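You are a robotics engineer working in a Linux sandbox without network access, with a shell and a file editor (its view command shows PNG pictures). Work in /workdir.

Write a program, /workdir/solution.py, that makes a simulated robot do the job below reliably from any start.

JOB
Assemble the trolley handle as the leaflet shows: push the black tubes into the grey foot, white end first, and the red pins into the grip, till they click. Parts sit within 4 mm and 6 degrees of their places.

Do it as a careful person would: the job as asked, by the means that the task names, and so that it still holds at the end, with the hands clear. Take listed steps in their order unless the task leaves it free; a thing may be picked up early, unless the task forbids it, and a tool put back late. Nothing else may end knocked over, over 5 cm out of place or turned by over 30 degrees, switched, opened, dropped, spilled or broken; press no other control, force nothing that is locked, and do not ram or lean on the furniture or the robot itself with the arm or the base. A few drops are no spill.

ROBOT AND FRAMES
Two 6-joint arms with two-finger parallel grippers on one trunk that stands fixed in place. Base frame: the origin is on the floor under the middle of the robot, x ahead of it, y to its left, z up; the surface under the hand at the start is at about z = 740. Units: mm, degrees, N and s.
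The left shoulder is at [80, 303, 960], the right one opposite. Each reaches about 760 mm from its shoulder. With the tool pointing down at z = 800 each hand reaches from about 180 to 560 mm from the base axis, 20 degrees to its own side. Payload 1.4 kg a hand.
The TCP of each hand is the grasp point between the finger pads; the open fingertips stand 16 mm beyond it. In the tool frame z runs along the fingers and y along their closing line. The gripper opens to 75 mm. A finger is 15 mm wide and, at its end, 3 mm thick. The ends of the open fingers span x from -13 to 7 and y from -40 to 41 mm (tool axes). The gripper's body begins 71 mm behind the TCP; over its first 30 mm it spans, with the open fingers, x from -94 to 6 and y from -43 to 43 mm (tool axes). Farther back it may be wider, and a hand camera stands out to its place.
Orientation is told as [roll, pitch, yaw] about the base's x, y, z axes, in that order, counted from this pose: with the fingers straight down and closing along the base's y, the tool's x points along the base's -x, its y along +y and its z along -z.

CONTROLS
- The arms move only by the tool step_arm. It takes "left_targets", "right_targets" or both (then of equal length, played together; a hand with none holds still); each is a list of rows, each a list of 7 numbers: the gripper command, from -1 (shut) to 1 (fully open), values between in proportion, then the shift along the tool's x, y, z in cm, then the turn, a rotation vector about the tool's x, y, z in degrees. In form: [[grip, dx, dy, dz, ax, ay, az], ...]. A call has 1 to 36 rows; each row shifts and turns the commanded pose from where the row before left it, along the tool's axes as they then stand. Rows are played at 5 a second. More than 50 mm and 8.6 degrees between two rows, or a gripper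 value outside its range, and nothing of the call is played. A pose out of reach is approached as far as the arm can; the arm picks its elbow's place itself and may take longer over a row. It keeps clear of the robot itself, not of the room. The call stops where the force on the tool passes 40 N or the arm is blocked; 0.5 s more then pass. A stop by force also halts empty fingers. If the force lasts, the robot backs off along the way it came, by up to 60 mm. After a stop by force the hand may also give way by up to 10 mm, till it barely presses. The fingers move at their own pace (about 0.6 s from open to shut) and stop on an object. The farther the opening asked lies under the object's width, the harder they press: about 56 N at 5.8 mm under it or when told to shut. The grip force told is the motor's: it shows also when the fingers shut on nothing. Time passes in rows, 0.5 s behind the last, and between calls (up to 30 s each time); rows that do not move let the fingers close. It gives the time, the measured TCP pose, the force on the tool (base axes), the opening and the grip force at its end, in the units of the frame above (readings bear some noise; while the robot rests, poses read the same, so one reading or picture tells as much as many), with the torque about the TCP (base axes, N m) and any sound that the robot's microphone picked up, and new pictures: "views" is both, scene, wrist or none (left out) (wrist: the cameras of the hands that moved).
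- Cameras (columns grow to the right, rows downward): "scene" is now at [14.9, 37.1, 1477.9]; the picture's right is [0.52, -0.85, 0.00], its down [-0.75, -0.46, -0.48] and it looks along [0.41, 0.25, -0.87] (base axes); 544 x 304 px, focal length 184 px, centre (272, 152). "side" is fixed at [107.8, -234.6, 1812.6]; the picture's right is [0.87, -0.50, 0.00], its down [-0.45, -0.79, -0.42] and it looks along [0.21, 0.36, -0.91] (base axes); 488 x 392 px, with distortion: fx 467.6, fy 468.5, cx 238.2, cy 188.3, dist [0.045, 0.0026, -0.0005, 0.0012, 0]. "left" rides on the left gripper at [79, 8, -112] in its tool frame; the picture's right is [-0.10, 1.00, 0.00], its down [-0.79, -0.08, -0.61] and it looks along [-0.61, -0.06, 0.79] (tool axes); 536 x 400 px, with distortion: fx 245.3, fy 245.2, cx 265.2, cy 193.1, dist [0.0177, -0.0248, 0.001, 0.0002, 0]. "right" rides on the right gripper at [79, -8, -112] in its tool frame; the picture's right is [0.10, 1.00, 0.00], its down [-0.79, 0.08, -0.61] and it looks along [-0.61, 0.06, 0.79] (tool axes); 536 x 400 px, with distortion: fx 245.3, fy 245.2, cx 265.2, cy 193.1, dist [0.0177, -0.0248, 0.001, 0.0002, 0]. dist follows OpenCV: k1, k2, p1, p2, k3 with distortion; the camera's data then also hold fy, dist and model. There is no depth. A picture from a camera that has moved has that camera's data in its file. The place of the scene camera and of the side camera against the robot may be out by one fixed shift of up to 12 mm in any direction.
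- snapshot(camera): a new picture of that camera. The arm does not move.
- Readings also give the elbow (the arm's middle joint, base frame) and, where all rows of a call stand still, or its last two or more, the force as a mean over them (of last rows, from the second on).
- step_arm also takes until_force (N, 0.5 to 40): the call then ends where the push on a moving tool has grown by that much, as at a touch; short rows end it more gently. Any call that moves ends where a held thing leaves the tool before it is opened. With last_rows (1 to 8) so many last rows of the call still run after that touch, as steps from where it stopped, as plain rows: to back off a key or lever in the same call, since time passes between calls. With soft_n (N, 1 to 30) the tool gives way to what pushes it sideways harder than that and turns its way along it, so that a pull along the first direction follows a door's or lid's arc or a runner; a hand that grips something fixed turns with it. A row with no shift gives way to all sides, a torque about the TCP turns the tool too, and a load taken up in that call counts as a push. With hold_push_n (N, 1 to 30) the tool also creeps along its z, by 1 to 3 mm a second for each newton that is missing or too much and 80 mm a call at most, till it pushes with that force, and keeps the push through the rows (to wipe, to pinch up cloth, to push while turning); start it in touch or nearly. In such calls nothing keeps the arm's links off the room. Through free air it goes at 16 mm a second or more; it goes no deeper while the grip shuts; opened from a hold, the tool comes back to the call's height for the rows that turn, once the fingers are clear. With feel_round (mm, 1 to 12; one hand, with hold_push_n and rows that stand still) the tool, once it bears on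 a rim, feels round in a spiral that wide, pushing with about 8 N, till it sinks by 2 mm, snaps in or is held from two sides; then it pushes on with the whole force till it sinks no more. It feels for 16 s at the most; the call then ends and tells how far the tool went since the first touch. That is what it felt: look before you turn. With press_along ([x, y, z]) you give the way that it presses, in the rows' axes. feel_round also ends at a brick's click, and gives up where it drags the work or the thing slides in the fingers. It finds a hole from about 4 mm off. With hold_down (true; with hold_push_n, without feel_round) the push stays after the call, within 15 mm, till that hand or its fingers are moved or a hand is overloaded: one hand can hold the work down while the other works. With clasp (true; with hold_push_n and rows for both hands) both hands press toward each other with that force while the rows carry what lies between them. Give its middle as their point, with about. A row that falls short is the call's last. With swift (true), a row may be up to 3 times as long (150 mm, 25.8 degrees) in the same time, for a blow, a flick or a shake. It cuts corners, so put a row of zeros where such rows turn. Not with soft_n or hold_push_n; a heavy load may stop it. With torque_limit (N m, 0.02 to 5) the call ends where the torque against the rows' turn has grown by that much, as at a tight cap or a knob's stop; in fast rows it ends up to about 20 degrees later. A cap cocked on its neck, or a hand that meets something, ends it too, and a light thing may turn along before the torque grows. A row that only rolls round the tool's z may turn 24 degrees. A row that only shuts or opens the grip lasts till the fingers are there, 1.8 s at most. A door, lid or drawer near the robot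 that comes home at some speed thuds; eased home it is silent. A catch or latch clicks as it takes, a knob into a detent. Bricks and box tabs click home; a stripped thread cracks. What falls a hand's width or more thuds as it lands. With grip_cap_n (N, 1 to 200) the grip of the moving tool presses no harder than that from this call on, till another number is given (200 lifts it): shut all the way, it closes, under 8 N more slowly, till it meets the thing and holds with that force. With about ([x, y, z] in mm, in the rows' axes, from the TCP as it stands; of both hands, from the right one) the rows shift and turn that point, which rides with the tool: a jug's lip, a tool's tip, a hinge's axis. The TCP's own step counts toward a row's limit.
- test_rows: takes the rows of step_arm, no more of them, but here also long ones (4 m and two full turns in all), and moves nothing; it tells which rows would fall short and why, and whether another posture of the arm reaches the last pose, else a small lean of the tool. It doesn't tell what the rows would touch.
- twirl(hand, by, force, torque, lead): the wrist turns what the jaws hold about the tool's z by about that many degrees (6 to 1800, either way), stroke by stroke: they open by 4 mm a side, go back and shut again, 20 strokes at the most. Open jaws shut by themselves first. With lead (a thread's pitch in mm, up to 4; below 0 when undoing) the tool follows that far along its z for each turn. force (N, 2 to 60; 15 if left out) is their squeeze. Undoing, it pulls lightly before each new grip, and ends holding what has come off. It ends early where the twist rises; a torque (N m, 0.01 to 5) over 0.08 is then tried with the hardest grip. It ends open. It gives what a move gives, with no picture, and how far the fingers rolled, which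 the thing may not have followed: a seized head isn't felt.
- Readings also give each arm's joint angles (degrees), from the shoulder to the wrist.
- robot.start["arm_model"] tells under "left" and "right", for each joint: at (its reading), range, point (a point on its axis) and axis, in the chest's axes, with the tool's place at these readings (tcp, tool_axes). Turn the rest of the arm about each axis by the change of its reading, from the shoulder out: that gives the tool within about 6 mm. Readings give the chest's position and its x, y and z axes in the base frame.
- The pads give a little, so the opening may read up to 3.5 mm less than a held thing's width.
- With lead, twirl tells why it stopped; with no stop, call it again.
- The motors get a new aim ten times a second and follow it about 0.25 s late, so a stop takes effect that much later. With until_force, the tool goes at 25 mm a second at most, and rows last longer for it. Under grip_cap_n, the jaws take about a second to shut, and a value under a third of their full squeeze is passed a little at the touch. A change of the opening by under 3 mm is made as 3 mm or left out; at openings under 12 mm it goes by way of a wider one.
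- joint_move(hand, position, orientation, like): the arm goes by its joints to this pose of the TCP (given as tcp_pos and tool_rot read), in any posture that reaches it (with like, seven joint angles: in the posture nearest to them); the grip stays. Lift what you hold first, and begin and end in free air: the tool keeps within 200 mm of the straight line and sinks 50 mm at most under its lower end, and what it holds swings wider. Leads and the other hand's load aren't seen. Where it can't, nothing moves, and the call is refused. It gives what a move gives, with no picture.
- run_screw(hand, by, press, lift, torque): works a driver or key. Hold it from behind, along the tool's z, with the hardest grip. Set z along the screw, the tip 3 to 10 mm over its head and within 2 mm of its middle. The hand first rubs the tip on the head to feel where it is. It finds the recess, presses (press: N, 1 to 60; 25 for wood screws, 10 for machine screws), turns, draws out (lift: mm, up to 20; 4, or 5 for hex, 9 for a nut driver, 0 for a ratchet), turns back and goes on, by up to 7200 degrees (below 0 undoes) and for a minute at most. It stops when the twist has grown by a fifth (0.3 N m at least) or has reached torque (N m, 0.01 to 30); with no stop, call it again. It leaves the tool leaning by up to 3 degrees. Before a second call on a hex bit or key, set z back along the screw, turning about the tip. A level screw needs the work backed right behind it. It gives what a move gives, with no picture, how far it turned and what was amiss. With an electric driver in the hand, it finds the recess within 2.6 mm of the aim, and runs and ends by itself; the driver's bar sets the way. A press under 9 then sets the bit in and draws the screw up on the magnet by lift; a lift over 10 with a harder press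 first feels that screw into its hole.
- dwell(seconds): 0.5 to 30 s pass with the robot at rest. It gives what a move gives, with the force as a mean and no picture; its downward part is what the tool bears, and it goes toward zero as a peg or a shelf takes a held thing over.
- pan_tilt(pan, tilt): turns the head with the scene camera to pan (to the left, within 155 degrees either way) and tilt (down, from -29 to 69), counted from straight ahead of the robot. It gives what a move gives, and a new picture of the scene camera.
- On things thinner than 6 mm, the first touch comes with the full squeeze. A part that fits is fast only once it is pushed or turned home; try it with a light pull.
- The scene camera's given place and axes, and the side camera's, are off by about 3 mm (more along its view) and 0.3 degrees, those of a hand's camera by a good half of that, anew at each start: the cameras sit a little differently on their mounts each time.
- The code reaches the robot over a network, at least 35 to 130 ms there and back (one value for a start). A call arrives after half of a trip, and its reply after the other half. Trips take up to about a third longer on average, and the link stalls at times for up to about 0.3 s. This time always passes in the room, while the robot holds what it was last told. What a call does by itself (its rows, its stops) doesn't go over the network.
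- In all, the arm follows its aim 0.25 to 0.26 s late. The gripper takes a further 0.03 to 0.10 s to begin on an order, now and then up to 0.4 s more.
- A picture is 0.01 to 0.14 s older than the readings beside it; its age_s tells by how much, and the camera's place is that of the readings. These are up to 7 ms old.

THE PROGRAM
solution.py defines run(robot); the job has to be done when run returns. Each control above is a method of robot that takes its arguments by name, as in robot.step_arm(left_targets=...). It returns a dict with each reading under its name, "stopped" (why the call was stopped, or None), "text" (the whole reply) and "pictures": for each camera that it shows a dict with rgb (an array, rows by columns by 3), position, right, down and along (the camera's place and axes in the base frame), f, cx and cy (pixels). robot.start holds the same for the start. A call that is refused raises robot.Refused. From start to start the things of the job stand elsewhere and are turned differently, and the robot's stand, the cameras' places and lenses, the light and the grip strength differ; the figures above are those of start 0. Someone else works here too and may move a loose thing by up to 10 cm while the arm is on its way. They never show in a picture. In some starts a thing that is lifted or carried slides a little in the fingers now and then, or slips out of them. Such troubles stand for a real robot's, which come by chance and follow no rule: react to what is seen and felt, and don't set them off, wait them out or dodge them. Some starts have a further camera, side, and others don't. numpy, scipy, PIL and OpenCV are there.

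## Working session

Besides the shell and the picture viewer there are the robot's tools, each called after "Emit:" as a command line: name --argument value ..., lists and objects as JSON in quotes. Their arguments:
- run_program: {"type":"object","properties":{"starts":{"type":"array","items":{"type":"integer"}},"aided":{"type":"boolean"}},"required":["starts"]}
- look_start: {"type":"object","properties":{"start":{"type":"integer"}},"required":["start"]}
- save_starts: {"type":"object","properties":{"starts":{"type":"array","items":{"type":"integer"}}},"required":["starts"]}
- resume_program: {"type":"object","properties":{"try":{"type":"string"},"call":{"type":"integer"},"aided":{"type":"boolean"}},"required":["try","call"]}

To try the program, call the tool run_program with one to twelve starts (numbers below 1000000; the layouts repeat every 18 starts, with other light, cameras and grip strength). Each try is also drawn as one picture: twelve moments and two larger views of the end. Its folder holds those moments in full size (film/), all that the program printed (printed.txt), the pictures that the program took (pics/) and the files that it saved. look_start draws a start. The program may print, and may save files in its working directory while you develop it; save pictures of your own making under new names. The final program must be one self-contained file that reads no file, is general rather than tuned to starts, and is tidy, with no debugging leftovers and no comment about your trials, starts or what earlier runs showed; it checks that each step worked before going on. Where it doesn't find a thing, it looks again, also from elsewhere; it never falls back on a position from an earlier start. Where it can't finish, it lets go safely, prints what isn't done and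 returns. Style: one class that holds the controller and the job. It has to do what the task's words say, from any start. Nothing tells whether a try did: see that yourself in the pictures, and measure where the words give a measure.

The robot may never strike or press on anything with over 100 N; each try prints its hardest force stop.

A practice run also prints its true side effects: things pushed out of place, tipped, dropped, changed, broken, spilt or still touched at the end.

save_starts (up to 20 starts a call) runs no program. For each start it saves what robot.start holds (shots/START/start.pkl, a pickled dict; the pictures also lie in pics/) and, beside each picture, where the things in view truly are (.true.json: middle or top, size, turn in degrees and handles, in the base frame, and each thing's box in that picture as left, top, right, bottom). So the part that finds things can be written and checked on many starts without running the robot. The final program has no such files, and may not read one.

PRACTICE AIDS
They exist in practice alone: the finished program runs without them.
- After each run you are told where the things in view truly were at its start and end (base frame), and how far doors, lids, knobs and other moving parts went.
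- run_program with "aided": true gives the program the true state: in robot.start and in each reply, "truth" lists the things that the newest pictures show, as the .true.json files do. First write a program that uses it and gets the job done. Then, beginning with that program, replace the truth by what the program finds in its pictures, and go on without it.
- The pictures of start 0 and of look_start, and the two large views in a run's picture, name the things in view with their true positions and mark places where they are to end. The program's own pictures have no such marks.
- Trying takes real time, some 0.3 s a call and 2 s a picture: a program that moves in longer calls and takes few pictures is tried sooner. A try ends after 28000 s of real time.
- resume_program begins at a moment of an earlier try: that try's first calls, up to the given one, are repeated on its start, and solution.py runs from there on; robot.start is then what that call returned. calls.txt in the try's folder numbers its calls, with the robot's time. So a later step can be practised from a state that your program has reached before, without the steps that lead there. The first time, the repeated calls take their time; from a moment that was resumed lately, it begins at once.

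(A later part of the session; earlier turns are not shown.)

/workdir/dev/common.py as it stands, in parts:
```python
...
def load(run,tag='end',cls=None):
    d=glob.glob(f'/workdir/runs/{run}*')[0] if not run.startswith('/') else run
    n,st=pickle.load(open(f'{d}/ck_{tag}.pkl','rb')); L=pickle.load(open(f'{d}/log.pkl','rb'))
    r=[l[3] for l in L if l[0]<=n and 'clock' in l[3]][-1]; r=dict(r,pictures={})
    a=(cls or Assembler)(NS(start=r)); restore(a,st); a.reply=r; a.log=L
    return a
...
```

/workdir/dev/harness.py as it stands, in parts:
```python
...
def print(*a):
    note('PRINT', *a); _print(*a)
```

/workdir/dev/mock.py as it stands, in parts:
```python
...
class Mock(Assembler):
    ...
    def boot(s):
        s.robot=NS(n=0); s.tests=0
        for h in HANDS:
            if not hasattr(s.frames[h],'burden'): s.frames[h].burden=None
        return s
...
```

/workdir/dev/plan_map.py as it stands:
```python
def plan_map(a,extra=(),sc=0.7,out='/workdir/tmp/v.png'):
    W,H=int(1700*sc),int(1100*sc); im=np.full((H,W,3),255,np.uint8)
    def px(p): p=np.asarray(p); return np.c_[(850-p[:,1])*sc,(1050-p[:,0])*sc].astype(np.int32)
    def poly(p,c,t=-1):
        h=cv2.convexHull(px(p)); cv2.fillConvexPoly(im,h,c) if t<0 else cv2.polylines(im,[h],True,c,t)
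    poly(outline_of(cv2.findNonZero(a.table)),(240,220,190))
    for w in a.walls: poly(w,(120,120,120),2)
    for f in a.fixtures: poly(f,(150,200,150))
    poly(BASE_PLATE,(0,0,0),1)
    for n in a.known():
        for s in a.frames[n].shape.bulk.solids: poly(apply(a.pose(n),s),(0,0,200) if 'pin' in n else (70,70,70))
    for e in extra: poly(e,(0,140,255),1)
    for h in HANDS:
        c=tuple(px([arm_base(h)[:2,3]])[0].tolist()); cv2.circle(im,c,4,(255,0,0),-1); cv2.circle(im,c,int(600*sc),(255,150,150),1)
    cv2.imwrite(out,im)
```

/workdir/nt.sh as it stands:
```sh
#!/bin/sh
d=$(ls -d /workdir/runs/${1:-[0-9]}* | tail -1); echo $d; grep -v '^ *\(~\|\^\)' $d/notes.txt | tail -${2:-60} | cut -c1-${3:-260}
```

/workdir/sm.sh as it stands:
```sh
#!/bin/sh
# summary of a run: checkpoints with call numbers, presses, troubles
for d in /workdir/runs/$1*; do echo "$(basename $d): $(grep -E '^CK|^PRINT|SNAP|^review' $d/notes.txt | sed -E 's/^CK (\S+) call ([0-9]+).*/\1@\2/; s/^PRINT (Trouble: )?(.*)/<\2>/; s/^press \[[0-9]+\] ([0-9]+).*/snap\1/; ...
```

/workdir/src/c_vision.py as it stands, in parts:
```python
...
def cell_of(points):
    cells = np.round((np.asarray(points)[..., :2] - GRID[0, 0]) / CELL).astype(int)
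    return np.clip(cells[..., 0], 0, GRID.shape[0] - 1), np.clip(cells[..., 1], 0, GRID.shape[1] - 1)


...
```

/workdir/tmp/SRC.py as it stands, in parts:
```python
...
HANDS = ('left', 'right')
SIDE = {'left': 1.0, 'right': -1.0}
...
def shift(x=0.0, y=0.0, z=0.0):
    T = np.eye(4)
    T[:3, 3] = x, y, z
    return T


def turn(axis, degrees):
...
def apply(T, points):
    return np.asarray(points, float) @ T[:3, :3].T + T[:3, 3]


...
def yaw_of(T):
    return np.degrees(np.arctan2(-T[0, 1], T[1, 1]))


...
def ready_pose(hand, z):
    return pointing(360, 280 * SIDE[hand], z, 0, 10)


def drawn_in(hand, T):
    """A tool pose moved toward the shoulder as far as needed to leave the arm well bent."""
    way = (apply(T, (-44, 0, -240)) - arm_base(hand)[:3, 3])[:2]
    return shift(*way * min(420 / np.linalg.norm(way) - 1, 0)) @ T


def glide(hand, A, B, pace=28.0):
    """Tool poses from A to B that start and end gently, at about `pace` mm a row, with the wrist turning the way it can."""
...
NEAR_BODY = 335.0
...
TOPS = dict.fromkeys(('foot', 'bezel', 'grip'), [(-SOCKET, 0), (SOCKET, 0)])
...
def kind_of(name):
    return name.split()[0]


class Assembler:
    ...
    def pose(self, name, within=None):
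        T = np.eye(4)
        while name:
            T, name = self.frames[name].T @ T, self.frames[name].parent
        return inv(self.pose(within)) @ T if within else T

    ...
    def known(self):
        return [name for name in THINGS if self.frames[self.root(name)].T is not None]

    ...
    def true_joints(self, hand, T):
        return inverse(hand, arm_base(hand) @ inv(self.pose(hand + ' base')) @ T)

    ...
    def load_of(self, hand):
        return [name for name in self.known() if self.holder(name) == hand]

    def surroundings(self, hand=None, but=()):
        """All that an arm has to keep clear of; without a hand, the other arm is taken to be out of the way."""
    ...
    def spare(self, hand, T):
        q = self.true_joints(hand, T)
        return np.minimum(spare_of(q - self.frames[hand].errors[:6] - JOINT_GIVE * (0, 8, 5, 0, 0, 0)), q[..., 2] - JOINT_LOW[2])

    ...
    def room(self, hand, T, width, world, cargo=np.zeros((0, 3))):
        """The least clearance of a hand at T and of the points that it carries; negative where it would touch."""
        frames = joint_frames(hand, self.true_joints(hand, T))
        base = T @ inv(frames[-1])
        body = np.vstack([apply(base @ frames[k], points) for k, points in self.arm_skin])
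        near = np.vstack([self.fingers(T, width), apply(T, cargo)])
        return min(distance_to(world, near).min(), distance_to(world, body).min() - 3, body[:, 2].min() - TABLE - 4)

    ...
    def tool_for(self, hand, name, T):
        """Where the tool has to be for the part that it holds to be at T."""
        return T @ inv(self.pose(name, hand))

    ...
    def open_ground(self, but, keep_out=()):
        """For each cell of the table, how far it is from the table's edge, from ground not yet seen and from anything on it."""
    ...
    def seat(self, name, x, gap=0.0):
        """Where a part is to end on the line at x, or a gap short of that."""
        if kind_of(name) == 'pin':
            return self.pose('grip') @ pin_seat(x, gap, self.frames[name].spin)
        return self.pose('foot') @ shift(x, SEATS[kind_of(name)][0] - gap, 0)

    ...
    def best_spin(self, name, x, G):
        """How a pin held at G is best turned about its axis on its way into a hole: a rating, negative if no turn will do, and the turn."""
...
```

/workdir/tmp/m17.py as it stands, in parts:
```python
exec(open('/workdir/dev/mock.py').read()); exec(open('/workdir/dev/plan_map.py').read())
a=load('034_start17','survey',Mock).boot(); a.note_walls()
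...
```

```bash
cd /workdir && ./sm.sh 035 && ./nt.sh 035_start17 70 200; cat tmp/t10.py
```

```text
035_start10: survey@47 foot@138 snap27 0outer@440 snap23 1outer@590 <the bezel has moved> rbe0.6 2bezel@674 rin1.1 3inner@738 <cannot get the inner 2 into the right hand> <cannot get the inner 2 into the right hand> <cannot get the inner 2 into the right hand> <cannot get the inner 2 into the right hand> <cannot get the inner 2 into the right hand> <cannot get the inner 2 into the right hand> <cannot get the inner 2 into the right hand> <cannot get the inner 2 into the right hand> <EXC Trouble('cannot get the inner 2 into the right hand') drive:2006 > body:2042 > attempt:1903 > fit_next:1922 > join:1873 > enter:1829 > fetch:1640 end@2967 
035_start17: survey@108 foot@196 snap23 0outer@307 snap23 1outer@397 <no way to take the bezel> rbe-0.2 2bezel@563 rin0.0 3inner@668 rin0.3 4inner@732 rgr-0.3 5grip@816 <no free way for the right hand> <no free way for the right hand> <no free way for the right hand> <no free way for the right hand> <no free way for the right hand> <no free way for the right hand> <no free way for the right hand> <no free way for the right hand> <EXC Trouble('no free way for the right hand') drive:2006 > body:2042 > attempt:1903 > fit_next:1922 > join:1873 > enter_pin:1857 > travel:1193> end@999 
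035_start3: survey@39 foot@59 snap23 0outer@134 snap23 1outer@254 rbe1.4 2bezel@319 rin1.1 3inner@384 rin0.9 4inner@445 rgr-0.8 5grip@518 snap18 6pin@618 snap18 7pin@703 rbe0.4 rgr-1.3 rpi-0.0 rpi-1.3 inspect@715 <DONE> end@717 
035_start6: survey@39 foot@77 snap18 0outer@150 snap23 1outer@266 rbe1.8 2bezel@330 rin1.5 3inner@389 rin0.5 4inner@453 rgr-1.0 5grip@512 snap18 6pin@602 <stopped in row 1 (right hand): the force on the tool passed its limit at 40 N (the readings are from after the stop); the commanded pose is now the m <no way to stand the pin 1 in its hole> snap13 7pin@710 rbe0.7 rgr-1.2 rpi-0.2 rpi-0.6 inspect@722 <DONE> end@724 
/workdir/runs/035_start17
[803 1208s] slide grip 0 2
shove 2 1.5 [804] off [0.5 3.  1.4] rot [-0.2  0.3 -0.1] FR [-1.0, -0.3, 0.4] FL [-1.0, 0.0, 16.0] w 35.2 32.3
[804 1211s] push_home grip 0
shove 0 4 [805] off [-0.1  1.3  1.2] rot [-0.3 -0.5 -0.4] FR [0.9, 0.5, 0.7] FL [-2.2, 1.9, 15.4] w 35.2 32.3
shove -1 7 [806] off [1.4 0.2 2.2] rot [-0.7  0.3  0.2] FR [-0.8, 0.5, -1.3] FL [-4.2, 3.0, 16.0] w 35.2 32.3
shove -2 9 [807] off [0.3 0.9 0.8] rot [-0.3  0.1 -0.1] FR [2.2, 0.1, 1.8] FL [-0.4, -0.8, 16.6] w 35.2 32.3
[807 1218s] release right
[810 1223s] release left
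review grip -0.3
     true [   0.3 -283.4    0. ] yaw -99.0 -9.0 z [740.0, 766.0] [740.0, 766.0] est [   0.3 -281.9    0.1] sd [0.24, 0.46, 0.26, 0.14, 0.25, 0.12]
CK 5grip call 816 t 1232.0
[816 1232s] join pin 2 65.0
[816 1232s] fetch pin 2
[816 1232s] shift_part right pin 2
[818 1238s] grasp right pin 2
[833 1264s] release right
[837 1269s] grasp right pin 2
PRINT Trouble: no free way for the right hand
[850 1286s] recover
[856 1294s] release right
[860 1300s] search
[860 1300s] join pin 2 65.0
[860 1300s] fetch pin 2
[860 1300s] grasp right pin 2
PRINT Trouble: no free way for the right hand
[873 1316s] recover
[881 1326s] release right
[885 1332s] search
[885 1332s] join pin 2 65.0
[885 1332s] fetch pin 2
[885 1332s] grasp right pin 2
PRINT Trouble: no free way for the right hand
[898 1348s] recover
[904 1356s] release right
[908 1362s] search
[908 1362s] join pin 2 65.0
[908 1362s] fetch pin 2
[908 1362s] grasp right pin 2
PRINT Trouble: no free way for the right hand
[918 1374s] recover
[924 1383s] release right
[928 1388s] search
[928 1388s] join pin 2 65.0
[928 1388s] fetch pin 2
[928 1388s] grasp right pin 2
PRINT Trouble: no free way for the right hand
[937 1400s] recover
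[943 1409s] release right
[947 1415s] search
[947 1415s] join pin 2 65.0
[947 1415s] fetch pin 2
[947 1415s] grasp right pin 2
PRINT Trouble: no free way for the right hand
[958 1429s] recover
[964 1437s] release right
[968 1443s] search
[968 1443s] join pin 2 65.0
[968 1443s] fetch pin 2
[968 1443s] grasp right pin 2
PRINT Trouble: no free way for the right hand
[977 1455s] recover
[984 1464s] release right
[988 1470s] search
[988 1470s] join pin 2 65.0
[988 1470s] fetch pin 2
[988 1470s] grasp right pin 2
PRINT Trouble: no free way for the right hand
PRINT EXC Trouble('no free way for the right hand') drive:2006 > body:2042 > attempt:1903 > fit_next:1922 > join:1873 > enter_pin:1857 > travel:1193
cpu 112
CK end call 999 t 1483.4
exec(open('/workdir/dev/mock.py').read())
from collections import Counter
a=load('034_start10','end',Mock).boot()
for n in a.known(): print(n,a.pose(n)[:3,3],round(yaw_of(a.pose(n))),a.frames[n].line,a.frames[n].parent)
L=a.log
c=Counter()
import re
for n,name,kw,r in L[-330:]:
    if name=='test_rows':
        h=list(kw)[0]; rows=kw[h]; m=re.search(r'row (\d+): ([^;]*); short by (\S+)',r['text'])
        c[(h,m and int(m[1])-len(rows),m and m[2])]+=1
print(c)
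name='inner 2'; world,now=a.surroundings(None,[name]),a.pose(name)
holds=a.holds(name,leans=(0, 8, -8, 16, -16, 22, -22))
for hand in HANDS:
    R=list(a.ranked(hand,holds,now,world)); print(hand,len(holds),len(R))
    for k,h in enumerate(R):
        if k%25==0 or k>len(R)-3: T=now@h.at; print(k,round(h.total,1),h.opening,T[:3,3],T[:3,2].round(2).tolist(),a.true_joints(hand,T))
```

```bash
cd /workdir && cat > tmp/t17.py <<'E'
exec(open('/workdir/dev/mock.py').read()); exec(open('/workdir/dev/plan_map.py').read())
a=load('035_start17','end',Mock).boot()
for n,name,kw,r in a.log[-14:]:
    print(n,name,list(kw), r['text'][:300].replace('\n',' ') if name=='test_rows' else '')
name='pin 2'; x=65
print(a.best_spin(name,x,a.pose('right',name)), a.frames[name].spin)
T=a.tool_for('right',name,a.seat(name,x,55)); print(T.round(2), a.true_joints('right',T), a.spare('right',T)); print(a.pose('right').round(2),a.true_joints('right',a.pose('right')))
plan_map(a)
E
python3 tmp/t17.py
```

```text
986 step_arm ['right_targets', 'views'] 
987 step_arm ['right_targets', 'views'] 
988 step_arm ['right_targets', 'views'] 
989 test_rows ['right_targets'] every row is in reach
990 step_arm ['right_targets', 'views'] 
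991 step_arm ['right_targets', 'views'] 
992 step_arm ['right_targets', 'views'] 
993 step_arm ['right_targets', 'views'] 
994 step_arm ['right_targets', 'views'] 
995 step_arm ['right_targets', 'views'] 
996 step_arm ['right_targets', 'views'] 
997 step_arm ['right_targets', 'views'] 
998 step_arm ['right_targets', 'views'] 
999 step_arm ['right_targets', 'views'] 
(np.float64(10.58099365234375), 190) 190
[[  -0.     1.    -0.   444.4]
 [   0.7    0.     0.7 -268. ]
 [   0.7   -0.    -0.7  833.6]
 [   0.     0.     0.     1. ]] [-16.3  44.8  95.9  55.1  50.7  68. ] 31.29289387475699
[[  -0.8   -0.4    0.5  407.7]
 [  -0.4    0.9    0.2 -124.4]
 [  -0.6    0.    -0.8  807.9]
 [   0.     0.     0.     1. ]] [ 28.3  19.  129.7  -1.3  90.8   2.7]
```

```bash
cd /workdir && cat >> tmp/t17.py <<'E'
hand='right'; self=a
load_, start = self.load_of(hand), self.pose(hand)
cargo = np.vstack([np.zeros((0, 3))] + [apply(self.pose(name, hand), self.frames[name].shape.skin) for name in load_])
world, width = self.surroundings(hand, load_), self.frames[hand].width
print([self.room(hand, end, width, world, cargo) for end in (start, T)], a.pose('left')[:3,3])
ends = [shift(max(NEAR_BODY - P[0, 3], 0)) @ drawn_in(hand, P) for P in (start, T)]
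for lift in (0, 30, 70, 140, 220):
    for via in ([start, T], ends, [start, *ends, T], [start, ends[0], ready_pose(hand, 0), ends[1], T], [ends[0], ready_pose(hand, 0), ends[1]]):
        top = min(start[2, 3], T[2, 3]) + lift
        stops = [start] + [shift(0, 0, max(top - P[2, 3], 0)) @ P for P in via] + [T]
        legs = [glide(hand, A, B) for A, B in zip(stops, stops[1:]) if np.abs(A - B).max() > 1e-3] or [[T]]
        poses = sum(legs, [])
        sp=self.spare(hand, np.array(poses)); rm=[self.room(hand, P, width, world, cargo) for P in poses]
        print(lift,len(poses),sp.min().round(1),sp.argmin(),self.true_joints(hand,poses[sp.argmin()]),round(min(rm),1),np.argmin(rm))
E
python3 tmp/t17.py | tail -27
```

```text
 [   0.     0.     0.     1. ]] [ 28.3  19.  129.7  -1.3  90.8   2.7]
[np.float32(28.528809), np.float32(16.34053)] [259.9 470.4 950.7]
0 29 23.4 19 [-4.7 45.5 86.1 62.9 68.5 57.2] -20.3 18
0 29 23.4 19 [-4.7 45.5 86.1 62.9 68.5 57.2] -20.3 18
0 29 23.4 19 [-4.7 45.5 86.1 62.9 68.5 57.2] -20.3 18
0 30 21.7 21 [-10.1  45.2  88.1  64.6  69.2  50.3] -12.2 21
0 30 21.7 21 [-10.1  45.2  88.1  64.6  69.2  50.3] -12.2 21
30 34 21.5 21 [-2.1 44.  84.7 64.8 72.  55. ] -18.6 21
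30 34 21.5 21 [-2.1 44.  84.7 64.8 72.  55. ] -18.6 21
30 34 21.5 21 [-2.1 44.  84.7 64.8 72.  55. ] -18.6 21
30 35 19.7 24 [-10.   44.   87.3  66.6  69.2  50.3] -11.1 25
30 35 19.7 24 [-10.   44.   87.3  66.6  69.2  50.3] -11.1 25
70 36 14.2 22 [-2.1 40.8 80.5 72.2 72.  55.1] -17.3 23
70 36 14.2 22 [-2.1 40.8 80.5 72.2 72.  55.1] -17.3 23
70 36 14.2 22 [-2.1 40.8 80.5 72.2 72.  55.1] -17.3 23
70 37 12.5 25 [-10.   40.4  83.6  73.9  69.2  50.3] -5.0 24
70 37 12.5 25 [-10.   40.4  83.6  73.9  69.2  50.3] -5.0 24
140 42 -0.1 25 [-2.  38.  69.  86.5 72.  55.1] -17.3 26
140 42 -0.1 25 [-2.  38.  69.  86.5 72.  55.1] -17.3 26
140 42 -0.1 25 [-2.  38.  69.  86.5 72.  55.1] -17.3 26
140 43 -1.6 27 [-8.3 36.1 72.9 87.9 73.  46.8] -5.0 27
140 43 -1.6 27 [-8.3 36.1 72.9 87.9 73.  46.8] -5.0 27
220 46 -21.7 26 [  0.7  42.4  41.6 108.1  75.5  52.8] 7.3 31
220 46 -21.7 26 [  0.7  42.4  41.6 108.1  75.5  52.8] 7.3 31
220 46 -21.7 26 [  0.7  42.4  41.6 108.1  75.5  52.8] 7.3 31
220 47 -21.4 29 [ -8.2  38.4  50.7 107.8  72.9  46.8] 13.6 32
220 47 -21.4 29 [ -8.2  38.4  50.7 107.8  72.9  46.8] 13.6 32
```

View /workdir/tmp/v.png

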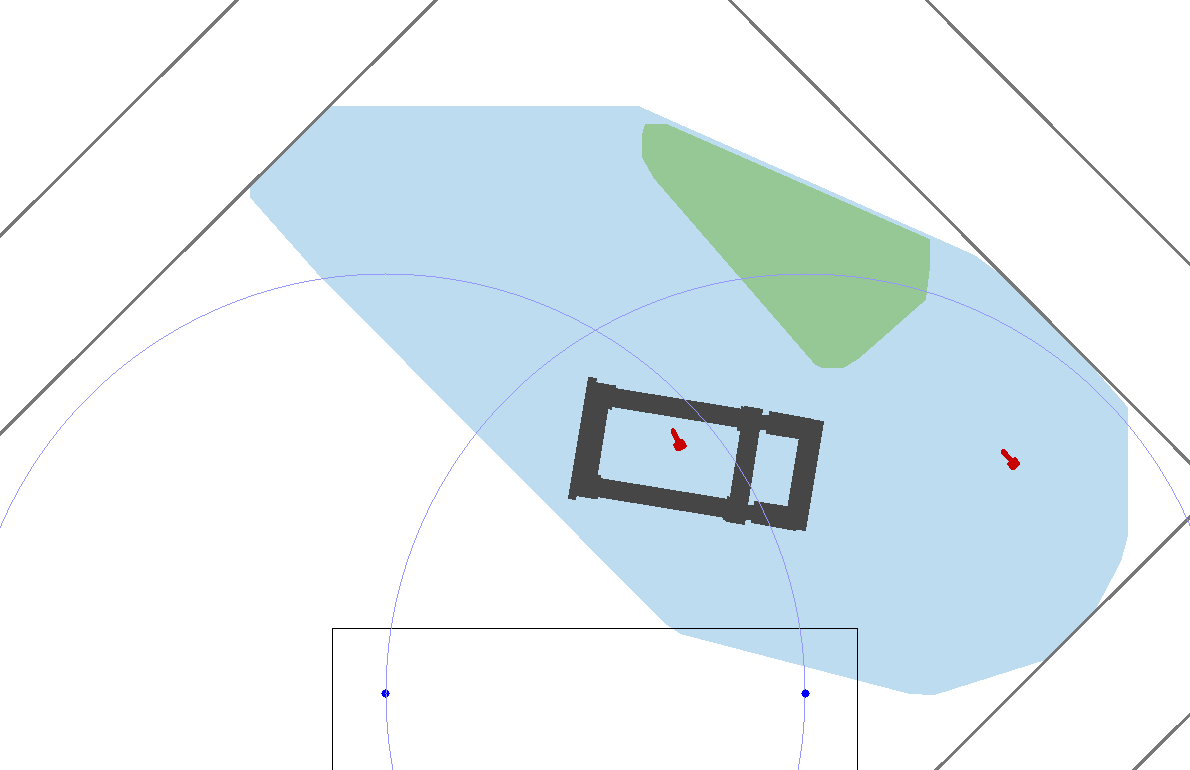

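```bash
cd /workdir && cat src/e_see.py
```

```text
    # ---- seeing

    def robot_solids(self, own=None):
        """The robot and tall fixtures as (solids, pose, margin); the arm that carries the camera is not in its view."""
        solids = [(faces_of([BASE_PLATE] + [solid for solid in self.fixtures or [] if own and np.ptp(solid[:, 2]) > 200]), np.eye(4), 10.0)]
        for hand in HANDS:
            arm = self.frames[hand]
            solids.append((faces_of(finger_solids(arm.width) + PALM), self.pose(hand), 1.5 if hand == own else 3.0))
            if hand != own:
                solids.append((faces_of(arm_solids(hand, arm.true_q)), self.pose(hand + ' base') @ inv(arm_base(hand)), 5.0))
        return solids

    def prepare(self, camera_name):
        view = make_view(self.reply['pictures'][camera_name])
        view.hand = camera_name if camera_name in HANDS else None
        view.robot, view.clock = self.robot_solids(view.hand), self.reply['clock']
        back = inv(self.camera(view))
        view.covered = np.zeros(view.rgb.shape[:2], np.uint8)
        for body, T, _ in view.robot:
            paint(view, body.solids, back @ T, view.covered)
        patch = prism(outline_of(cv2.findNonZero(self.table)), 0) if self.table.any() else block((280, 560), (-300, 200), [TABLE])
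        read_colours(view, (paint(view, [patch], back) > 0) & (view.covered == 0))
        self.views[camera_name] = view
        return view

    def camera(self, view):
        return self.pose(view.hand + ' eye') if view.hand else view.pose

    def painted(self, view, names):
        canvas, back = view.covered.copy(), inv(self.camera(view))
        for name in names:
            paint(view, self.frames[name].shape.bulk.solids, back @ self.pose(name), canvas)
        return canvas

    def in_the_way(self, view, but=()):
        back = inv(self.camera(view))
        things = [(self.frames[name].shape.bulk, self.pose(name), 0.7) for name in self.known() if name not in but]
        return [(body, back @ T, margin) for body, T, margin in view.robot + things]

    def align_camera(self, view, names):
        """Lay several things on the picture as one, where each alone could be taken for its neighbour."""
        eye, clouds = view.hand + ' eye', []
        anchor = min(names, key=lambda name: np.linalg.norm(self.pose(name, eye)[:3, 3]))
        T = self.pose(anchor, eye)
        for name in names:
            edges = visible_edges(view, self.frames[name].shape, self.pose(name, eye), self.in_the_way(view, [name]))
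            if edges is not None:
                clouds.append((apply(self.pose(name, anchor), edges.point), edges.normal, edges.border, edges.length))
        if not clouds:
            return
        edges = NS(**dict(zip(('point', 'normal', 'border', 'length'), map(np.concatenate, zip(*clouds)))))
        across = np.einsum('nk,nkj->nj', edges.normal, pixel_rates(view, T, edges.point))
        spread = self.spread(anchor, eye) + 0.01 * np.eye(6)
        if edges.length.sum() > 150 and np.einsum('ni,ij,nj->n', across, spread, across).mean() > 9:
            twist = search_pose(view, self.shapes['foot'], T, edges, 1.5 * spread)
            information = across.T @ (across * edges.length[:, None]) / edges.length.sum() / 3
            self.fuse(self.rates(anchor, eye), information, information @ twist)

    def fit(self, view, name, T=None, doubt=np.zeros(6)):
        eye = view.hand + ' eye'
        spread = 2 * self.spread(name, eye) + np.diag(np.square([0.1, 0.1, 0.1, 0.03, 0.03, 0.03]) + np.square(doubt))
        clutter = grown(self.painted(view, [other for other in self.known() if other != name]), 2)
        return fit_pose(view, self.frames[name].shape, self.pose(name, eye) if T is None else T, spread, self.in_the_way(view, [name]), clutter)

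    def measure(self, view, name):
        """Fit one thing to a hand's picture and take the result in. Tells whether it agreed, or None where too little shows."""
        thing, fit = self.frames[name], self.fit(view, name)
        if fit is None or fit.seen < (25 if thing.shape.colour == 'red' else 70):
            return None
        if fit.agreement < 0.6 or self.loose(name) and (fit.agreement < 0.8 or fit.ends < 0.3):
            thing.missed = view.clock
            return False
        floor = np.diag(np.square([0.2, 0.2, 0.2, 0.1, 0.2, 0.1]))
        soften = np.linalg.inv(4 * np.eye(6) + fit.information @ floor)
        self.fuse(self.rates(name, view.hand + ' eye'), soften @ fit.information, soften @ fit.pull)
        thing.seen = view.clock
        if thing.parent is None:
            self.check_facing(view, name, fit)
        return True

    def check_facing(self, view, name, fit):
        """Weigh whether a nearly symmetric part lies as thought or turned end for end."""
        thing = self.frames[name]
        T = self.pose(name, view.hand + ' eye') if view.hand else inv(view.pose) @ self.pose(name)
        if kind_of(name) == 'outer':
            for end in (1, -1):
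                pixels = project(view, apply(T, block([0], end * np.arange(96, 128.0), [8.5])))
                shown = lookup((view.covered == 0).astype(np.float32), pixels) > 0.9
                white = (shown & (lookup(view.light, pixels) > 0.12) & (lookup(view.warmth, pixels) > 0.5)).any()
                thing.facing += end * (1.5 if white else -0.8 * shown.all()) * (2 if view.hand else 1)
        elif not self.loose(name):
            thing.facing = 2 * self.pose(name)[:3, 1] @ self.site[:3, 1]
        elif kind_of(name) in ('foot', 'bezel') and fit and fit.length > 350 and thing.facing < 6:
            rival = self.fit(view, name, T @ turn('z', 180), [1, 2, 0, 0, 0, 0.5])
            thing.facing += (fit.support - rival.support) * fit.length / 30 if rival else 0
        if thing.facing < -1:
            self.lay(name, self.pose(name) @ turn('z', 180), 6, 2)
            thing.facing = -thing.facing
        thing.facing = min(thing.facing, 6)

    def study(self, hand, first=()):
        """Take in all that the newest picture of a hand shows."""
        view = self.prepare(hand)
        eye = hand + ' eye'
        near = sorted((np.linalg.norm(self.pose(name, eye)[:3, 3]), name) for name in self.known())
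        near = [name for distance, name in near if distance < 520 and name not in first]
        groups = {}
        for name in list(first) + near:
            if kind_of(name) != 'pin':
                groups.setdefault(None if self.loose(name) else self.root(name), []).append(name)
        for names in groups.values():
            if len(names) > 1:
                self.align_camera(view, names)
        for name in sorted(list(first) + near, key=lambda name: kind_of(name) == 'pin'):
            if self.measure(view, name) is False and self.frames[name].parent is None:
                self.refind(view, name)
        return view

    def usable(self, view, names):
        """The pixels in which the named things are to be sought: on the table, and not explained by anything else."""
        back = inv(self.camera(view))
        off_table = paint(view, [prism(outline_of(cv2.findNonZero(self.table)), 0)], back) == 0
        others = [name for name in self.known() if self.root(name) not in names and self.frames[name].seen >= self.frames[name].missed]
        return grown(off_table | self.painted(view, others), 4 if view.hand else 1) == 0

    def refind(self, view, name):
        """Seek a thing anywhere in a hand's picture; keep its old pose unless the new one is borne out."""
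        thing = self.frames[name]
        before = thing.T, self.P.copy(), thing.facing
        for score, T in find_shape(view, self.camera(view), thing.shape, self.usable(view, [name]))[:2]:
            if score < 0.5:
                break
            if thing.T is not None and len(thing.shape.boxes) == 1 and T[:3, 1] @ thing.T[:3, 1] < 0:
                T = T @ turn('z', 180)
            self.lay(name, T, 4, 10 if thing.shape.colour == 'red' else 2)
            thing.facing = 0.0
            if self.measure(view, name):
                return True
            thing.T, self.P, thing.facing = before[0], before[1].copy(), before[2]
        return False

    def note_mat(self, view):
        """Add what a picture shows of the mat to the known extent of the table."""
        bare = (view.mat > 0.8) & (np.abs(view.warmth) < 0.3) & (view.covered == 0)
        bare = top_view(view, self.camera(view), cv2.erode(bare.astype(np.uint8), np.ones((3, 3))), 0) > 0.9
        if view.hand:
            bare &= np.linalg.norm(GRID - self.camera(view)[:2, 3], axis=2) < 350
        bare = cv2.morphologyEx(bare.astype(np.uint8), cv2.MORPH_OPEN, np.ones((7, 7)))
        _, labels, stats, _ = cv2.connectedComponentsWithStats(grown(self.mat | bare, 10))
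        self.mat = (self.mat | bare) & (labels == 1 + stats[1:, cv2.CC_STAT_AREA].argmax())
        self.table = cv2.fillConvexPoly(np.zeros_like(self.mat), cv2.convexHull(cv2.findNonZero(self.mat)), 1)
        self.note_walls()

    def read_scene(self, names):
        """Set the named things where the head's picture shows them."""
        view = self.prepare('scene')
        self.note_mat(view)
        usable, found = self.usable(view, names), []
        for kind in {kind_of(name) for name in names}:
            least = 0.2 if kind == 'pin' else 0.52
            found += [(score, kind, T) for score, T in find_shape(view, view.pose, self.shapes[kind], usable) if score > least]
        taken, names = np.zeros_like(self.table), list(names)
        for _, kind, T in sorted(found, key=lambda item: -item[0]):
            area = footprint(self.shapes[kind], T, np.zeros_like(taken))
            name = next((name for name in names if kind_of(name) == kind), None)
            if name and (area & taken).sum() < 0.2 * area.sum():
                names.remove(name)
                taken |= area
                self.lay(name, T, 6, 12 if kind == 'pin' else 2)
                self.frames[name].facing, self.frames[name].seen, self.frames[name].missed = 0.0, -1.0, -1.0
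                self.check_facing(view, name, None)
        if self.fixtures is None:
            self.note_fixtures(view)

    def note_fixtures(self, view):
        """Whatever else stands on the table, as upright prisms round what it hides of the mat."""
        self.surveyed = top_view(view, view.pose, grown(view.covered, 3) == 0, 0) > 0.9
        strange = top_view(view, view.pose, (view.mat < 0.3) & (grown(self.painted(view, self.known()), 3) == 0), 0) > 0.9
        strange = cv2.morphologyEx(strange & cv2.erode(self.table, np.ones((5, 5))), cv2.MORPH_OPEN, np.ones((13, 13)))
        self.fixtures = [prism(outline_of(blob), 270 if cv2.contourArea(blob) * CELL ** 2 > 25000 else 70)
                         for blob in cv2.findContours(strange, cv2.RETR_EXTERNAL, cv2.CHAIN_APPROX_SIMPLE)[0]]

    def note_walls(self):
        """The bench stands in a corner: walls rise behind its far and left edges, and furniture adjoins its right one."""
        middle, size, yaw = cv2.minAreaRect(outline_of(cv2.findNonZero(self.table)).astype(np.float32))
        yaw += 90 * (size[0] > size[1])
        bench = flat(*middle, TABLE, yaw + 180 * (turn('z', yaw)[:2, 0] @ middle < 0))
        depth, width = min(size) / 2, max(size) / 2
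        self.walls = [apply(bench, block(*box)) for box in (((depth, depth + 200), (-1500, 1500), (0, 800)),
                                                            ((-1500, 1500), (width, width + 200), (0, 800)),
                                                            ((-depth, depth), (-width - 200, -width), (0, 100)))]
```

```bash
cd /workdir && cat src/b_shapes.py
```

```text
# ---------------------------------------------------------------- shapes
# A part's frame has its origin in the part's middle, x across the handle, y toward the foot's closed back and z up.
# A pin's y runs from its head to its tip.

SOCKET = 65.0


def block(xs, ys, zs):
    return np.array([(x, y, z) for x in xs for y in ys for z in zs], float)


def sleeve(x, outer, bore):
    """Four walls round a rectangular bore along y; outer and bore list (y, half width, half height)."""
    rings = list(outer) + list(bore)
    walls = [[(x + s * a, y, e * b) for y, a, b in rings for s in (-1, 1)] for e in (-1, 1)]
    walls += [[(x + e * a, y, s * b) for y, a, b in rings for s in (-1, 1)] for e in (-1, 1)]
    return [np.array(w, float) for w in walls]


def turned(*rings):
    """A round solid along y; rings list (y, radius)."""
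    a = np.arange(24) * np.pi / 12
    return np.vstack([np.c_[r * np.cos(a), np.full(24, y), r * np.sin(a)] for y, r in rings])


def rounded(half, y0, y1, height, r):
    ways = [(np.cos(a) * np.cos(e), np.sin(a) * np.cos(e), np.sin(e)) for a in np.radians([0, 30, 60, 90]) for e in np.radians([0, 30, 60])]
    corner = np.array(ways + [(0, 0, 1)]) * r + (half - r, (y1 - y0) / 2 - r, height - r)
    return np.vstack([corner * signs for signs in block((-1, 1), (-1, 1), (-1, 1))]) + (0, (y0 + y1) / 2, 0)


def web(y0, y1, height):
    half, wall = SOCKET - 16.8, 2.0
    solids = [block((-half, half), ys, zs) for ys, zs in
              (((y0, y0 + wall), (-height, height)), ((y1 - wall, y1), (-height, height)), ((y0 + wall, y1 - wall), (-1, 1)))]
    return solids + [block((x - wall / 2, x + wall / 2), (y0 + wall, y1 - wall), (-height, height)) for x in (-24, 0, 24)]


def hole_rim(x, y, z, radius):
    a = np.arange(17) * np.pi / 8
    points = np.c_[x + radius * np.cos(a), y + radius * np.sin(a), np.full(17, z)]
    return [(p, q, (0, 0, 1)) for p, q in zip(points, points[1:])]


def prism(outline, height):
    return np.vstack([np.c_[outline, np.full(len(outline), z)] for z in (TABLE, TABLE + height)])


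def skin(solids, pitch):
    """Points spread over the faces of convex solids."""
    points = []
    for solid in solids:
        for a, b, c in solid[ConvexHull(solid).simplices]:
            n = int(np.linalg.norm([b - a, c - a, c - b], axis=1).max() / pitch) + 1
            points += [a + (b - a) * i / n + (c - a) * j / n for i in range(n + 1) for j in range(n + 1 - i)]
    points = np.array(points)
    return np.vstack([points[np.unique(np.round(points / pitch), axis=0, return_index=True)[1]], *solids])


def faces_of(solids, margins=0.0):
    """The planes that bound some convex solids, and where each solid's planes begin in that list."""
    planes = [np.unique(np.round(ConvexHull(s).equations, 6), axis=0) - (0, 0, 0, margin)
              for s, margin in zip(solids, np.broadcast_to(margins, len(solids)))]
    return NS(planes=np.vstack(planes).astype(np.float32), starts=np.cumsum([0] + [len(p) for p in planes[:-1]]), solids=solids)


def distance_to(body, points):
    """Roughly how far each point lies outside the nearest solid (negative: inside)."""
    d = np.asarray(points, np.float32) @ body.planes[:, :3].T + body.planes[:, 3]
    return np.maximum.reduceat(d, body.starts, 1).min(1)


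def ray_hits(body, eye, points, reach, grow=0.0):
    """Whether the line from the eye toward each point meets a solid within `reach` times the way to the point."""
    normals = body.planes[:, :3]
    gap = (grow - normals @ eye - body.planes[:, 3]).astype(np.float32)
    rate = (points - eye).astype(np.float32) @ normals.T
    t = gap / np.where(np.abs(rate) < 1e-6, 1e-6, rate)
    enter = np.maximum.reduceat(np.where(rate <= -1e-6, t, 0), body.starts, 1)
    leave = np.minimum.reduceat(np.where(rate <= -1e-6, np.inf, t), body.starts, 1)
    return ((enter < leave) & (enter < np.reshape(reach, (-1, 1)))).any(1)


def make_shape(solids, marks=(), boxes=(), rest=0.0, colour='dark', pitch=2.5):
    """Points along every true edge of a union of convex solids, with the faces that meet there.

    marks are lines drawn on faces, boxes the footprint as (x0, x1, y0, y1), rest the height of the middle over the table.
    The flanks of a silver part mirror the mat, so only its top and its ends make its outline.
    """
    edges = [(np.array(a, float), np.array(b, float), n, n, 1) for a, b, n in marks]
    for points in solids:
        hull = ConvexHull(points)
        for i, near in enumerate(hull.neighbors):
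            for j in near[near > i]:
                n, m = hull.equations[i, :3], hull.equations[j, :3]
                if n @ m < 0.9995:
                    a, b = np.intersect1d(hull.simplices[i], hull.simplices[j])
                    edges.append((points[a], points[b], n, m, 0))
    rows = []
    for a, b, n, m, drawn in edges:
        length = np.linalg.norm(b - a)
        count = int(np.ceil(length / pitch))
        rows += [np.r_[a + (b - a) * (i + 0.5) / count, (b - a) / length, n, m, length / count, drawn] for i in range(count)]
    rows = np.array(rows)
    body = faces_of(solids)
    point, along, n, drawn = rows[:, :3], rows[:, 3:6], rows[:, 6:9], rows[:, 13] > 0
    around = (np.arange(24) + 0.5) * np.pi / 12
    filled = sum(distance_to(body, point + 0.2 * (np.cos(a) * n + np.sin(a) * np.cross(along, n))) < 0 for a in around)
    smooth = ((n * rows[:, 9:12]).sum(1) > 0.8) & ~drawn
    keep = drawn | (filled < 21) & ((filled != 12) | smooth)
    bulk = [block(b[:2], b[2:], (-rest, rest)) for b in boxes] if boxes and colour != 'red' else solids
    xs, ys = boxes[0][:2], boxes[0][2:]
    top_and_ends = [block(xs, ys, (rest - 0.1, rest))] + [block(xs, (y, y - 0.1 * np.sign(y)), (-rest, rest)) for y in ys]
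    return NS(point=point[keep], along=along[keep], faces=rows[keep, 6:12].reshape(-1, 2, 3), length=rows[keep, 12], drawn=drawn[keep],
              smooth=smooth[keep], hollow=(filled > 12)[keep] & ~drawn[keep], body=body, bulk=faces_of(bulk),
              outline=faces_of(top_and_ends) if colour == 'silver' else body, skin=skin(bulk, 10), boxes=boxes, rest=rest, colour=colour)


def part_shapes():
    foot = [rounded(88, 9.5, 20, 13, 2.3)] + web(-14.3, 9.5, 12)
    bezel = web(-15, 10.5, 11)
    arc = np.radians(np.arange(0, 91, 15))
    corners = [(s * (65.4 + 15 * np.cos(a)), -24 - 15 * np.sin(a), z) for s in (-1, 1) for a in arc for z in (-13, 13)]
    grip = [np.vstack([corners, block((-80.4, 80.4), [-9.2], (-13, 13))]), block((-17, 17), (-42, -39), (-7, 7))]
    for x in (-SOCKET, SOCKET):
        foot += sleeve(x, [(-20, 16.8, 13), (9.5, 16.8, 13)], [(-20, 15.3, 11.4), (-17, 13.3, 9.3), (9.5, 13.3, 9.3)])
        bezel += sleeve(x, [(-5.6, 16.8, 13), (15, 16.8, 13)], [(15, 15.3, 11.4), (12, 13.3, 9.3), (-5.6, 13.3, 9.3)])
        bezel += sleeve(x, [(-5.6, 18.8, 13), (-15, 18.8, 13)], [(-15, 12.8, 8.8), (-12, 10.8, 6.85), (-5.6, 10.8, 6.85)])
        grip += sleeve(x, [(-9.2, 15.4, 13), (39, 15.4, 13)], [(39, 12.8, 8.8), (36, 10.8, 6.85), (-9.2, 10.8, 6.85)])
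    outer = sleeve(0, [(-115, 13, 9), (105, 13, 9)], [(-115, 11.5, 7.5), (105, 11.5, 7.5)])
    outer.append(np.vstack([block((-13, 13), (105, 111), (-9, 9)), block((-11.5, 11.5), [115], (-7.5, 7.5))]))
    seam = [((-13, 105, 9), (13, 105, 9), (0, 0, 1))] + [((13 * s, 105, -9), (13 * s, 105, 9), (s, 0, 0)) for s in (-1, 1)]
    inner = sleeve(0, [(-135, 10.5, 6.5), (135, 10.5, 6.5)], [(-135, 9.3, 5.3), (135, 9.3, 5.3)])
    pin = [turned((-15.5, 7.5), (-6, 7.5)), turned((-6, 3), (12.5, 3), (15.5, 1.7))]
    return dict(
        foot=make_shape(foot, (), [(-88, 88, 9.5, 20), (-81.8, 81.8, -14.3, 9.5), (-81.8, -48.2, -20, -14.3), (48.2, 81.8, -20, -14.3)], 13),
        bezel=make_shape(bezel, (), [(-83, 83, -15, 10.5), (-81.8, -48.2, 10.5, 15), (48.2, 81.8, 10.5, 15)], 13),
        grip=make_shape(grip, hole_rim(-SOCKET, 24.5, 13, 3.6) + hole_rim(SOCKET, 24.5, 13, 3.6),
                        [(-79, 79, -39, -9.2), (-80.4, -49.6, -25, 39), (49.6, 80.4, -25, 39)], 13),
        outer=make_shape(outer, seam, [(-13, 13, -115, 115)], 9),
        inner=make_shape(inner, hole_rim(0, -120.5, 6.5, 3.6) + hole_rim(0, 120.5, 6.5, 3.6), [(-10.5, 10.5, -135, 135)], 6.5, 'silver'),
        pin=make_shape(pin, (), [(-7.5, 7.5, -15.5, -6), (-3, 3, -6, 15)], 7.5, 'red', 1.2),
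        block=make_shape([block((-48, 48), (-22, 22), (-10, 10))], (), [(-48, 48, -22, 22)], 10, 'wood'))


def finger_solids(width):
    solids = []
    for s in (-1, 1):
        cuts = [block((6, far), (s * width / 2, s * (width / 2 + thick)), [z])
                for z, far, thick in ((16, -6, 3), (-9, -24, 9), (-48, -60, 25), (-56, -92, 26), (-69, -92, 26))]
        solids += [np.vstack(cuts[0:2]), np.vstack(cuts[1:3]), np.vstack(cuts[2:5])]
    return solids


PALM = [block((-94, 5), (-46, 46), (-101, -62)), block((-75, -13), (-31, 31), (-205, -101))]
UPPER_ARM = [(1, block((-32, 32), (-42, 42), (-35, 295))), (2, block((-98, 40), (-48, 48), (-40, 70)))]
LOWER_ARM = [(2, block((-95, -25), (-38, 38), (0, 280))), (3, block((-36, 36), (-42, 42), (-36, 108))),
             (6, block((62, 96), (-22, 22), (-140, -100))), (6, block((-15, 80), (-16, 16), (-150, -122)))]
BASE_PLATE = block((-300, 152), (-375, 375), (895, 922))


def arm_solids(hand, q):
    """Upper arm, forearm, wrist and hand camera in the base frame."""
    frames = joint_frames(hand, q)
    return [apply(frames[k], solid) for k, solid in UPPER_ARM + LOWER_ARM]
```

```bash
cd /workdir && cp -r src tmp/src_035 && cat > tmp/t17b.py <<'E'
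exec(open('/workdir/dev/mock.py').read())
a=load('035_start17','end',Mock).boot()
name='pin 2'; x=65
T=a.tool_for('right',name,a.seat(name,x,55))
hand='right'; self=a
load_, start = self.load_of(hand), self.pose(hand)
cargo = np.vstack([np.zeros((0, 3))] + [apply(self.pose(name, hand), self.frames[name].shape.skin) for name in load_])
world, width = self.surroundings(hand, load_), self.frames[hand].width
t=time.time()
line=glide(hand,start,T)
for k,X,Y in product((0,len(line)//2,-1),(300,380),(0,150,300,450)):
    V=shift(*(X,Y*SIDE[hand],0)-line[k][:3,3])@line[k]
    o=[]
    for lift in (30,70,140):
        top = min(start[2, 3], T[2, 3]) + lift
        stops = [start] + [shift(0, 0, max(top - P[2, 3], 0)) @ P for P in (start,V,T)] + [T]
        legs = [glide(hand, A, B) for A, B in zip(stops, stops[1:]) if np.abs(A - B).max() > 1e-3] or [[T]]
        poses = sum(legs, [])
        sp=self.spare(hand, np.array(poses)); rm=[self.room(hand, P, width, world, cargo) for P in poses]
        o+=[int(sp.min()),int(min(rm))]
    print(k,X,Y,o)
print(time.time()-t)
E
python3 tmp/t17b.py; python3 tmp/t10.py
```

```text
0 300 0 [27, -12, 19, 7, 5, 7]
0 300 150 [19, -12, 17, 6, 3, 6]
0 300 300 [12, -12, 14, 6, 0, 6]
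0 300 450 [19, 6, 11, 14, -2, 16]
0 380 0 [24, -9, 17, -6, 2, -6]
0 380 150 [22, -12, 14, -12, 0, -12]
0 380 300 [19, -16, 12, -16, -1, -13]
0 380 450 [16, -5, 9, 0, -4, 3]
14 300 0 [30, -1, 23, 16, 10, 16]
14 300 150 [29, -1, 22, 15, 8, 16]
14 300 300 [25, 11, 17, 16, 3, 16]
14 300 450 [19, 16, 11, 16, -2, 16]
14 380 0 [24, -8, 16, 8, 1, 10]
14 380 150 [26, -2, 19, 7, 5, 7]
14 380 300 [21, -4, 13, 5, 0, 5]
14 380 450 [14, 16, 7, 16, -6, 16]
-1 300 0 [-19, 14, -19, 16, -19, 16]
-1 300 150 [20, 16, 20, 16, 10, 16]
-1 300 300 [30, 16, 23, 16, 8, 16]
-1 300 450 [10, 16, 4, 16, -8, 16]
-1 380 0 [-11, 9, -11, 16, -11, 16]
-1 380 150 [21, 15, 21, 16, 7, 16]
-1 380 300 [26, 13, 18, 16, 4, 16]
-1 380 450 [4, 11, -1, 11, -14, 11]
5.2345130443573
foot [373.6 336.9 753. ] 6 None None
outer 1 [449.4 236.6 752.8] 6 65.0 foot
outer 2 [319.8 223.7 752.9] 6 -65.0 foot
bezel [395.8 120.2 753. ] 6 0 foot
inner 1 [323.  193.1 752.9] 6 -65.0 foot
inner 2 [174.9  37.8 746.7] 2 None None
grip [ 460.7 -288.6  753. ] 5 None None
pin 1 [ 233.2 -130.6  747.5] 36 None None
pin 2 [ 457.3 -252.7  746.9] -61 None None
block [ 227.8 -256.8  750. ] 0 None None
Counter({('right_targets', -6, "the arm would meet the robot's body"): 163, ('left_targets', -9, 'the arm would meet the other arm'): 42, ('left_targets', -6, 'the arm would meet the other arm'): 40, ('left_targets', -8, 'the arm would meet the other arm'): 34, ('left_targets', -6, "the arm would meet the robot's body"): 26, ('right_targets', -5, "the arm would meet the robot's body"): 15, ('left_targets', -7, 'the arm would meet the other arm'): 10})
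left 756 74
0 19.5 43 [180.2 -22.  760.1] [-0.27, -0.01, -0.96] [ 67.4  45.8  94.8  45.7  73.9 -21.5]
25 26.3 29 [177.9  37.9 760.1] [-0.27, -0.01, -0.96] [ 63.9  36.9 111.8  38.5  74.3 -25.1]
50 30.1 29 [179.2  11.2 760.9] [-0.25, -0.27, -0.93] [ 62.3  30.8 121.   21.5  68.2 -22.1]
72 37.2 29 [177.5  77.2 760.6] [-0.26, -0.65, -0.71] [ 44.   19.4 153.2 -12.3  48.4 -27.9]
73 38.3 29 [177.3  61.1 760.7] [-0.25, 0.49, -0.83] [ 68.9  57.4  86.8  69.8  85.5 -25.2]
right 756 64
0 22.0 43 [179.   38.  760.7] [-0.37, -0.01, -0.93] [ 66.2  48.3  91.   50.9  69.4 -27.9]
25 27.4 43 [181.8 -28.8 761.3] [-0.34, 0.49, -0.8] [ 51.9  24.  137.3   6.8  54.3 -30.3]
50 31.4 29 [182.8 -85.2 760.9] [-0.27, 0.25, -0.93] [ 52.8  20.3 138.4  19.6  67.4 -36.8]
62 36.3 43 [182.4 -45.1 761.3] [-0.3, -0.51, -0.8] [ 68.   58.9  84.3  73.1  84.  -32.4]
63 42.1 29 [183.8 -91.2 760.6] [-0.31, 0.63, -0.71] [ 36.9  18.3 152.7  -1.   45.5 -42.8]
```

```bash
cd /workdir && cat > tmp/t10b.py <<'E'
exec(open('/workdir/dev/mock.py').read()); exec(open('/workdir/dev/plan_map.py').read())
a=load('035_start10','end',Mock).boot(); self=a; name='inner 2'
for n in a.known(): print(n,a.pose(n)[:3,3],round(yaw_of(a.pose(n))),a.frames[n].line,a.frames[n].parent)
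print([ (t['name'],t['centre'],t['yaw']) for t in a.log[0][3]['truth']])
thing, T, world, ground = self.frames[name], self.pose(name), self.surroundings(None, [name]), self.open_ground([name])
points, options = apply(T, [(x, y, thing.shape.rest) for x, y in TOPS[kind_of(name)]]), []
for hand, point, swing in product([hand for hand in HANDS if not self.load_of(hand)], points, (0, 25, -25, 50, -50)):
    way = turn('z', swing)[:3, :2] @ (ready_pose(hand, 0)[:2, 3] - point[:2])
    way *= 110 / np.linalg.norm(way)
    print(hand,point,swing,way,ground[cell_of(apply(T, thing.shape.skin)[:, None] + np.outer((0.3, 0.65, 1), way))].min(0))
plan_map(a)
im=cv2.imread('tmp/v.png')
g=(np.clip(ground,0,40)*6).astype(np.uint8)[::-1,::-1]
print(g.shape)
cv2.imwrite('tmp/v.png',np.vstack([im,cv2.cvtColor(cv2.resize(g,(im.shape[1],int(g.shape[0]*im.shape[1]/g.shape[1]))),cv2.COLOR_GRAY2BGR)])[::2,::2])
E
python3 tmp/t10b.py
```

```text
foot [374.8 338.  753. ] 5 None None
outer 1 [449.8 237.  752.9] 5 65.0 foot
outer 2 [320.1 225.5 752.7] 5 -65.0 foot
bezel [395.3 121.1 753.2] 5 0 foot
inner 1 [323.1 194.2 753. ] 5 -65.0 foot
inner 2 [175.1  -8.8 746.6] 2 None None
grip [ 456.3 -290.3  753. ] 5 None None
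pin 1 [ 231.9 -133.7  747.6] 36 None None
pin 2 [ 457.3 -218.7  748. ] -52 None None
block [ 226.2 -259.9  750. ] 0 None None
[('handle foot', [379.0, 319.0, 753.0], 10.0), ('guide bezel', [391.0, 522.0, 753.0], 19.0), ('inner tube', [304.0, 19.0, 747.0], -5.0), ('inner tube', [176.0, -14.0, 747.0], 2.0), ('hand grip', [437.0, -21.0, 753.0], 20.0), ('outer tube', [183.0, 254.0, 749.0], -9.0), ('outer tube', [255.0, 330.0, 749.0], 3.0), ('lock pin', [459.0, -223.0, 748.0], -142.0), ('lock pin', [233.0, -139.0, 748.0], -55.0), ('pin block', [228.0, -265.0, 750.0], -90.0), ('leaflet', [657.0, 147.0, 873.0], -79.0)]
left [ 178.9 -113.7  753. ] 0 [46.  99.9  0. ] [ 0.   5.5 23. ]
left [ 178.9 -113.7  753. ] 25 [ -0.6 110.    0. ] [0. 0. 0.]
left [ 178.9 -113.7  753. ] -25 [83.9 71.1  0. ] [ 2.5 22.5 45. ]
left [ 178.9 -113.7  753. ] 50 [-47.   99.5   0. ] [0. 0. 0.]
left [ 178.9 -113.7  753. ] -50 [106.1  29.    0. ] [ 0.   7.  23.5]
left [175.1  -8.8 753.1] 0 [59.3 92.6  0. ] [ 0.  15.5 37. ]
left [175.1  -8.8 753.1] 25 [ 14.6 109.    0. ] [0. 0. 0.]
left [175.1  -8.8 753.1] -25 [92.9 58.9  0. ] [ 3.5 16.  35. ]
left [175.1  -8.8 753.1] 50 [-32.8 105.    0. ] [0. 0. 0.]
left [175.1  -8.8 753.1] -50 [109.1  14.1   0. ] [ 2.5  0.  22. ]
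left [171.3  96.2 753.2] 0 [78.8 76.8  0. ] [ 0.  25.5 49. ]
left [171.3  96.2 753.2] 25 [ 39.  102.9   0. ] [ 0.   2.5 17.5]
left [171.3  96.2 753.2] -25 [103.8  36.3   0. ] [ 0.  9. 25.]
left [171.3  96.2 753.2] 50 [ -8.2 109.7   0. ] [0. 0. 0.]
left [171.3  96.2 753.2] -50 [109.4 -11.    0. ] [ 0.   0.  22.5]
right [ 178.9 -113.7  753. ] 0 [ 81.  -74.4   0. ] [0. 0. 0.]
right [ 178.9 -113.7  753. ] 25 [104.9 -33.2   0. ] [ 2.5  0.  26. ]
right [ 178.9 -113.7  753. ] -25 [  42.  -101.7    0. ] [0. 0. 0.]
right [ 178.9 -113.7  753. ] 50 [109.1  14.2   0. ] [ 2.5  0.  22. ]
right [ 178.9 -113.7  753. ] -50 [  -4.9 -109.9    0. ] [0. 0. 0.]
right [175.1  -8.8 753.1] 0 [ 62.  -90.9   0. ] [0. 0. 0.]
right [175.1  -8.8 753.1] 25 [ 94.6 -56.2   0. ] [ 2.5  0.  15. ]
right [175.1  -8.8 753.1] -25 [  17.7 -108.6    0. ] [0. 0. 0.]
right [175.1  -8.8 753.1] 50 [109.5 -11.    0. ] [ 0.   0.  22.5]
right [175.1  -8.8 753.1] -50 [ -29.8 -105.9    0. ] [0. 0. 0.]
right [171.3  96.2 753.2] 0 [ 49.3 -98.3   0. ] [0.  2.5 0. ]
right [171.3  96.2 753.2] 25 [ 86.3 -68.3   0. ] [0.  0.  5.5]
right [171.3  96.2 753.2] -25 [   3.1 -110.     0. ] [0. 0. 0.]
right [171.3  96.2 753.2] 50 [107.  -25.4   0. ] [ 0.   0.  25.5]
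right [171.3  96.2 753.2] -50 [ -43.6 -101.     0. ] [0. 0. 0.]
(344, 608)
```

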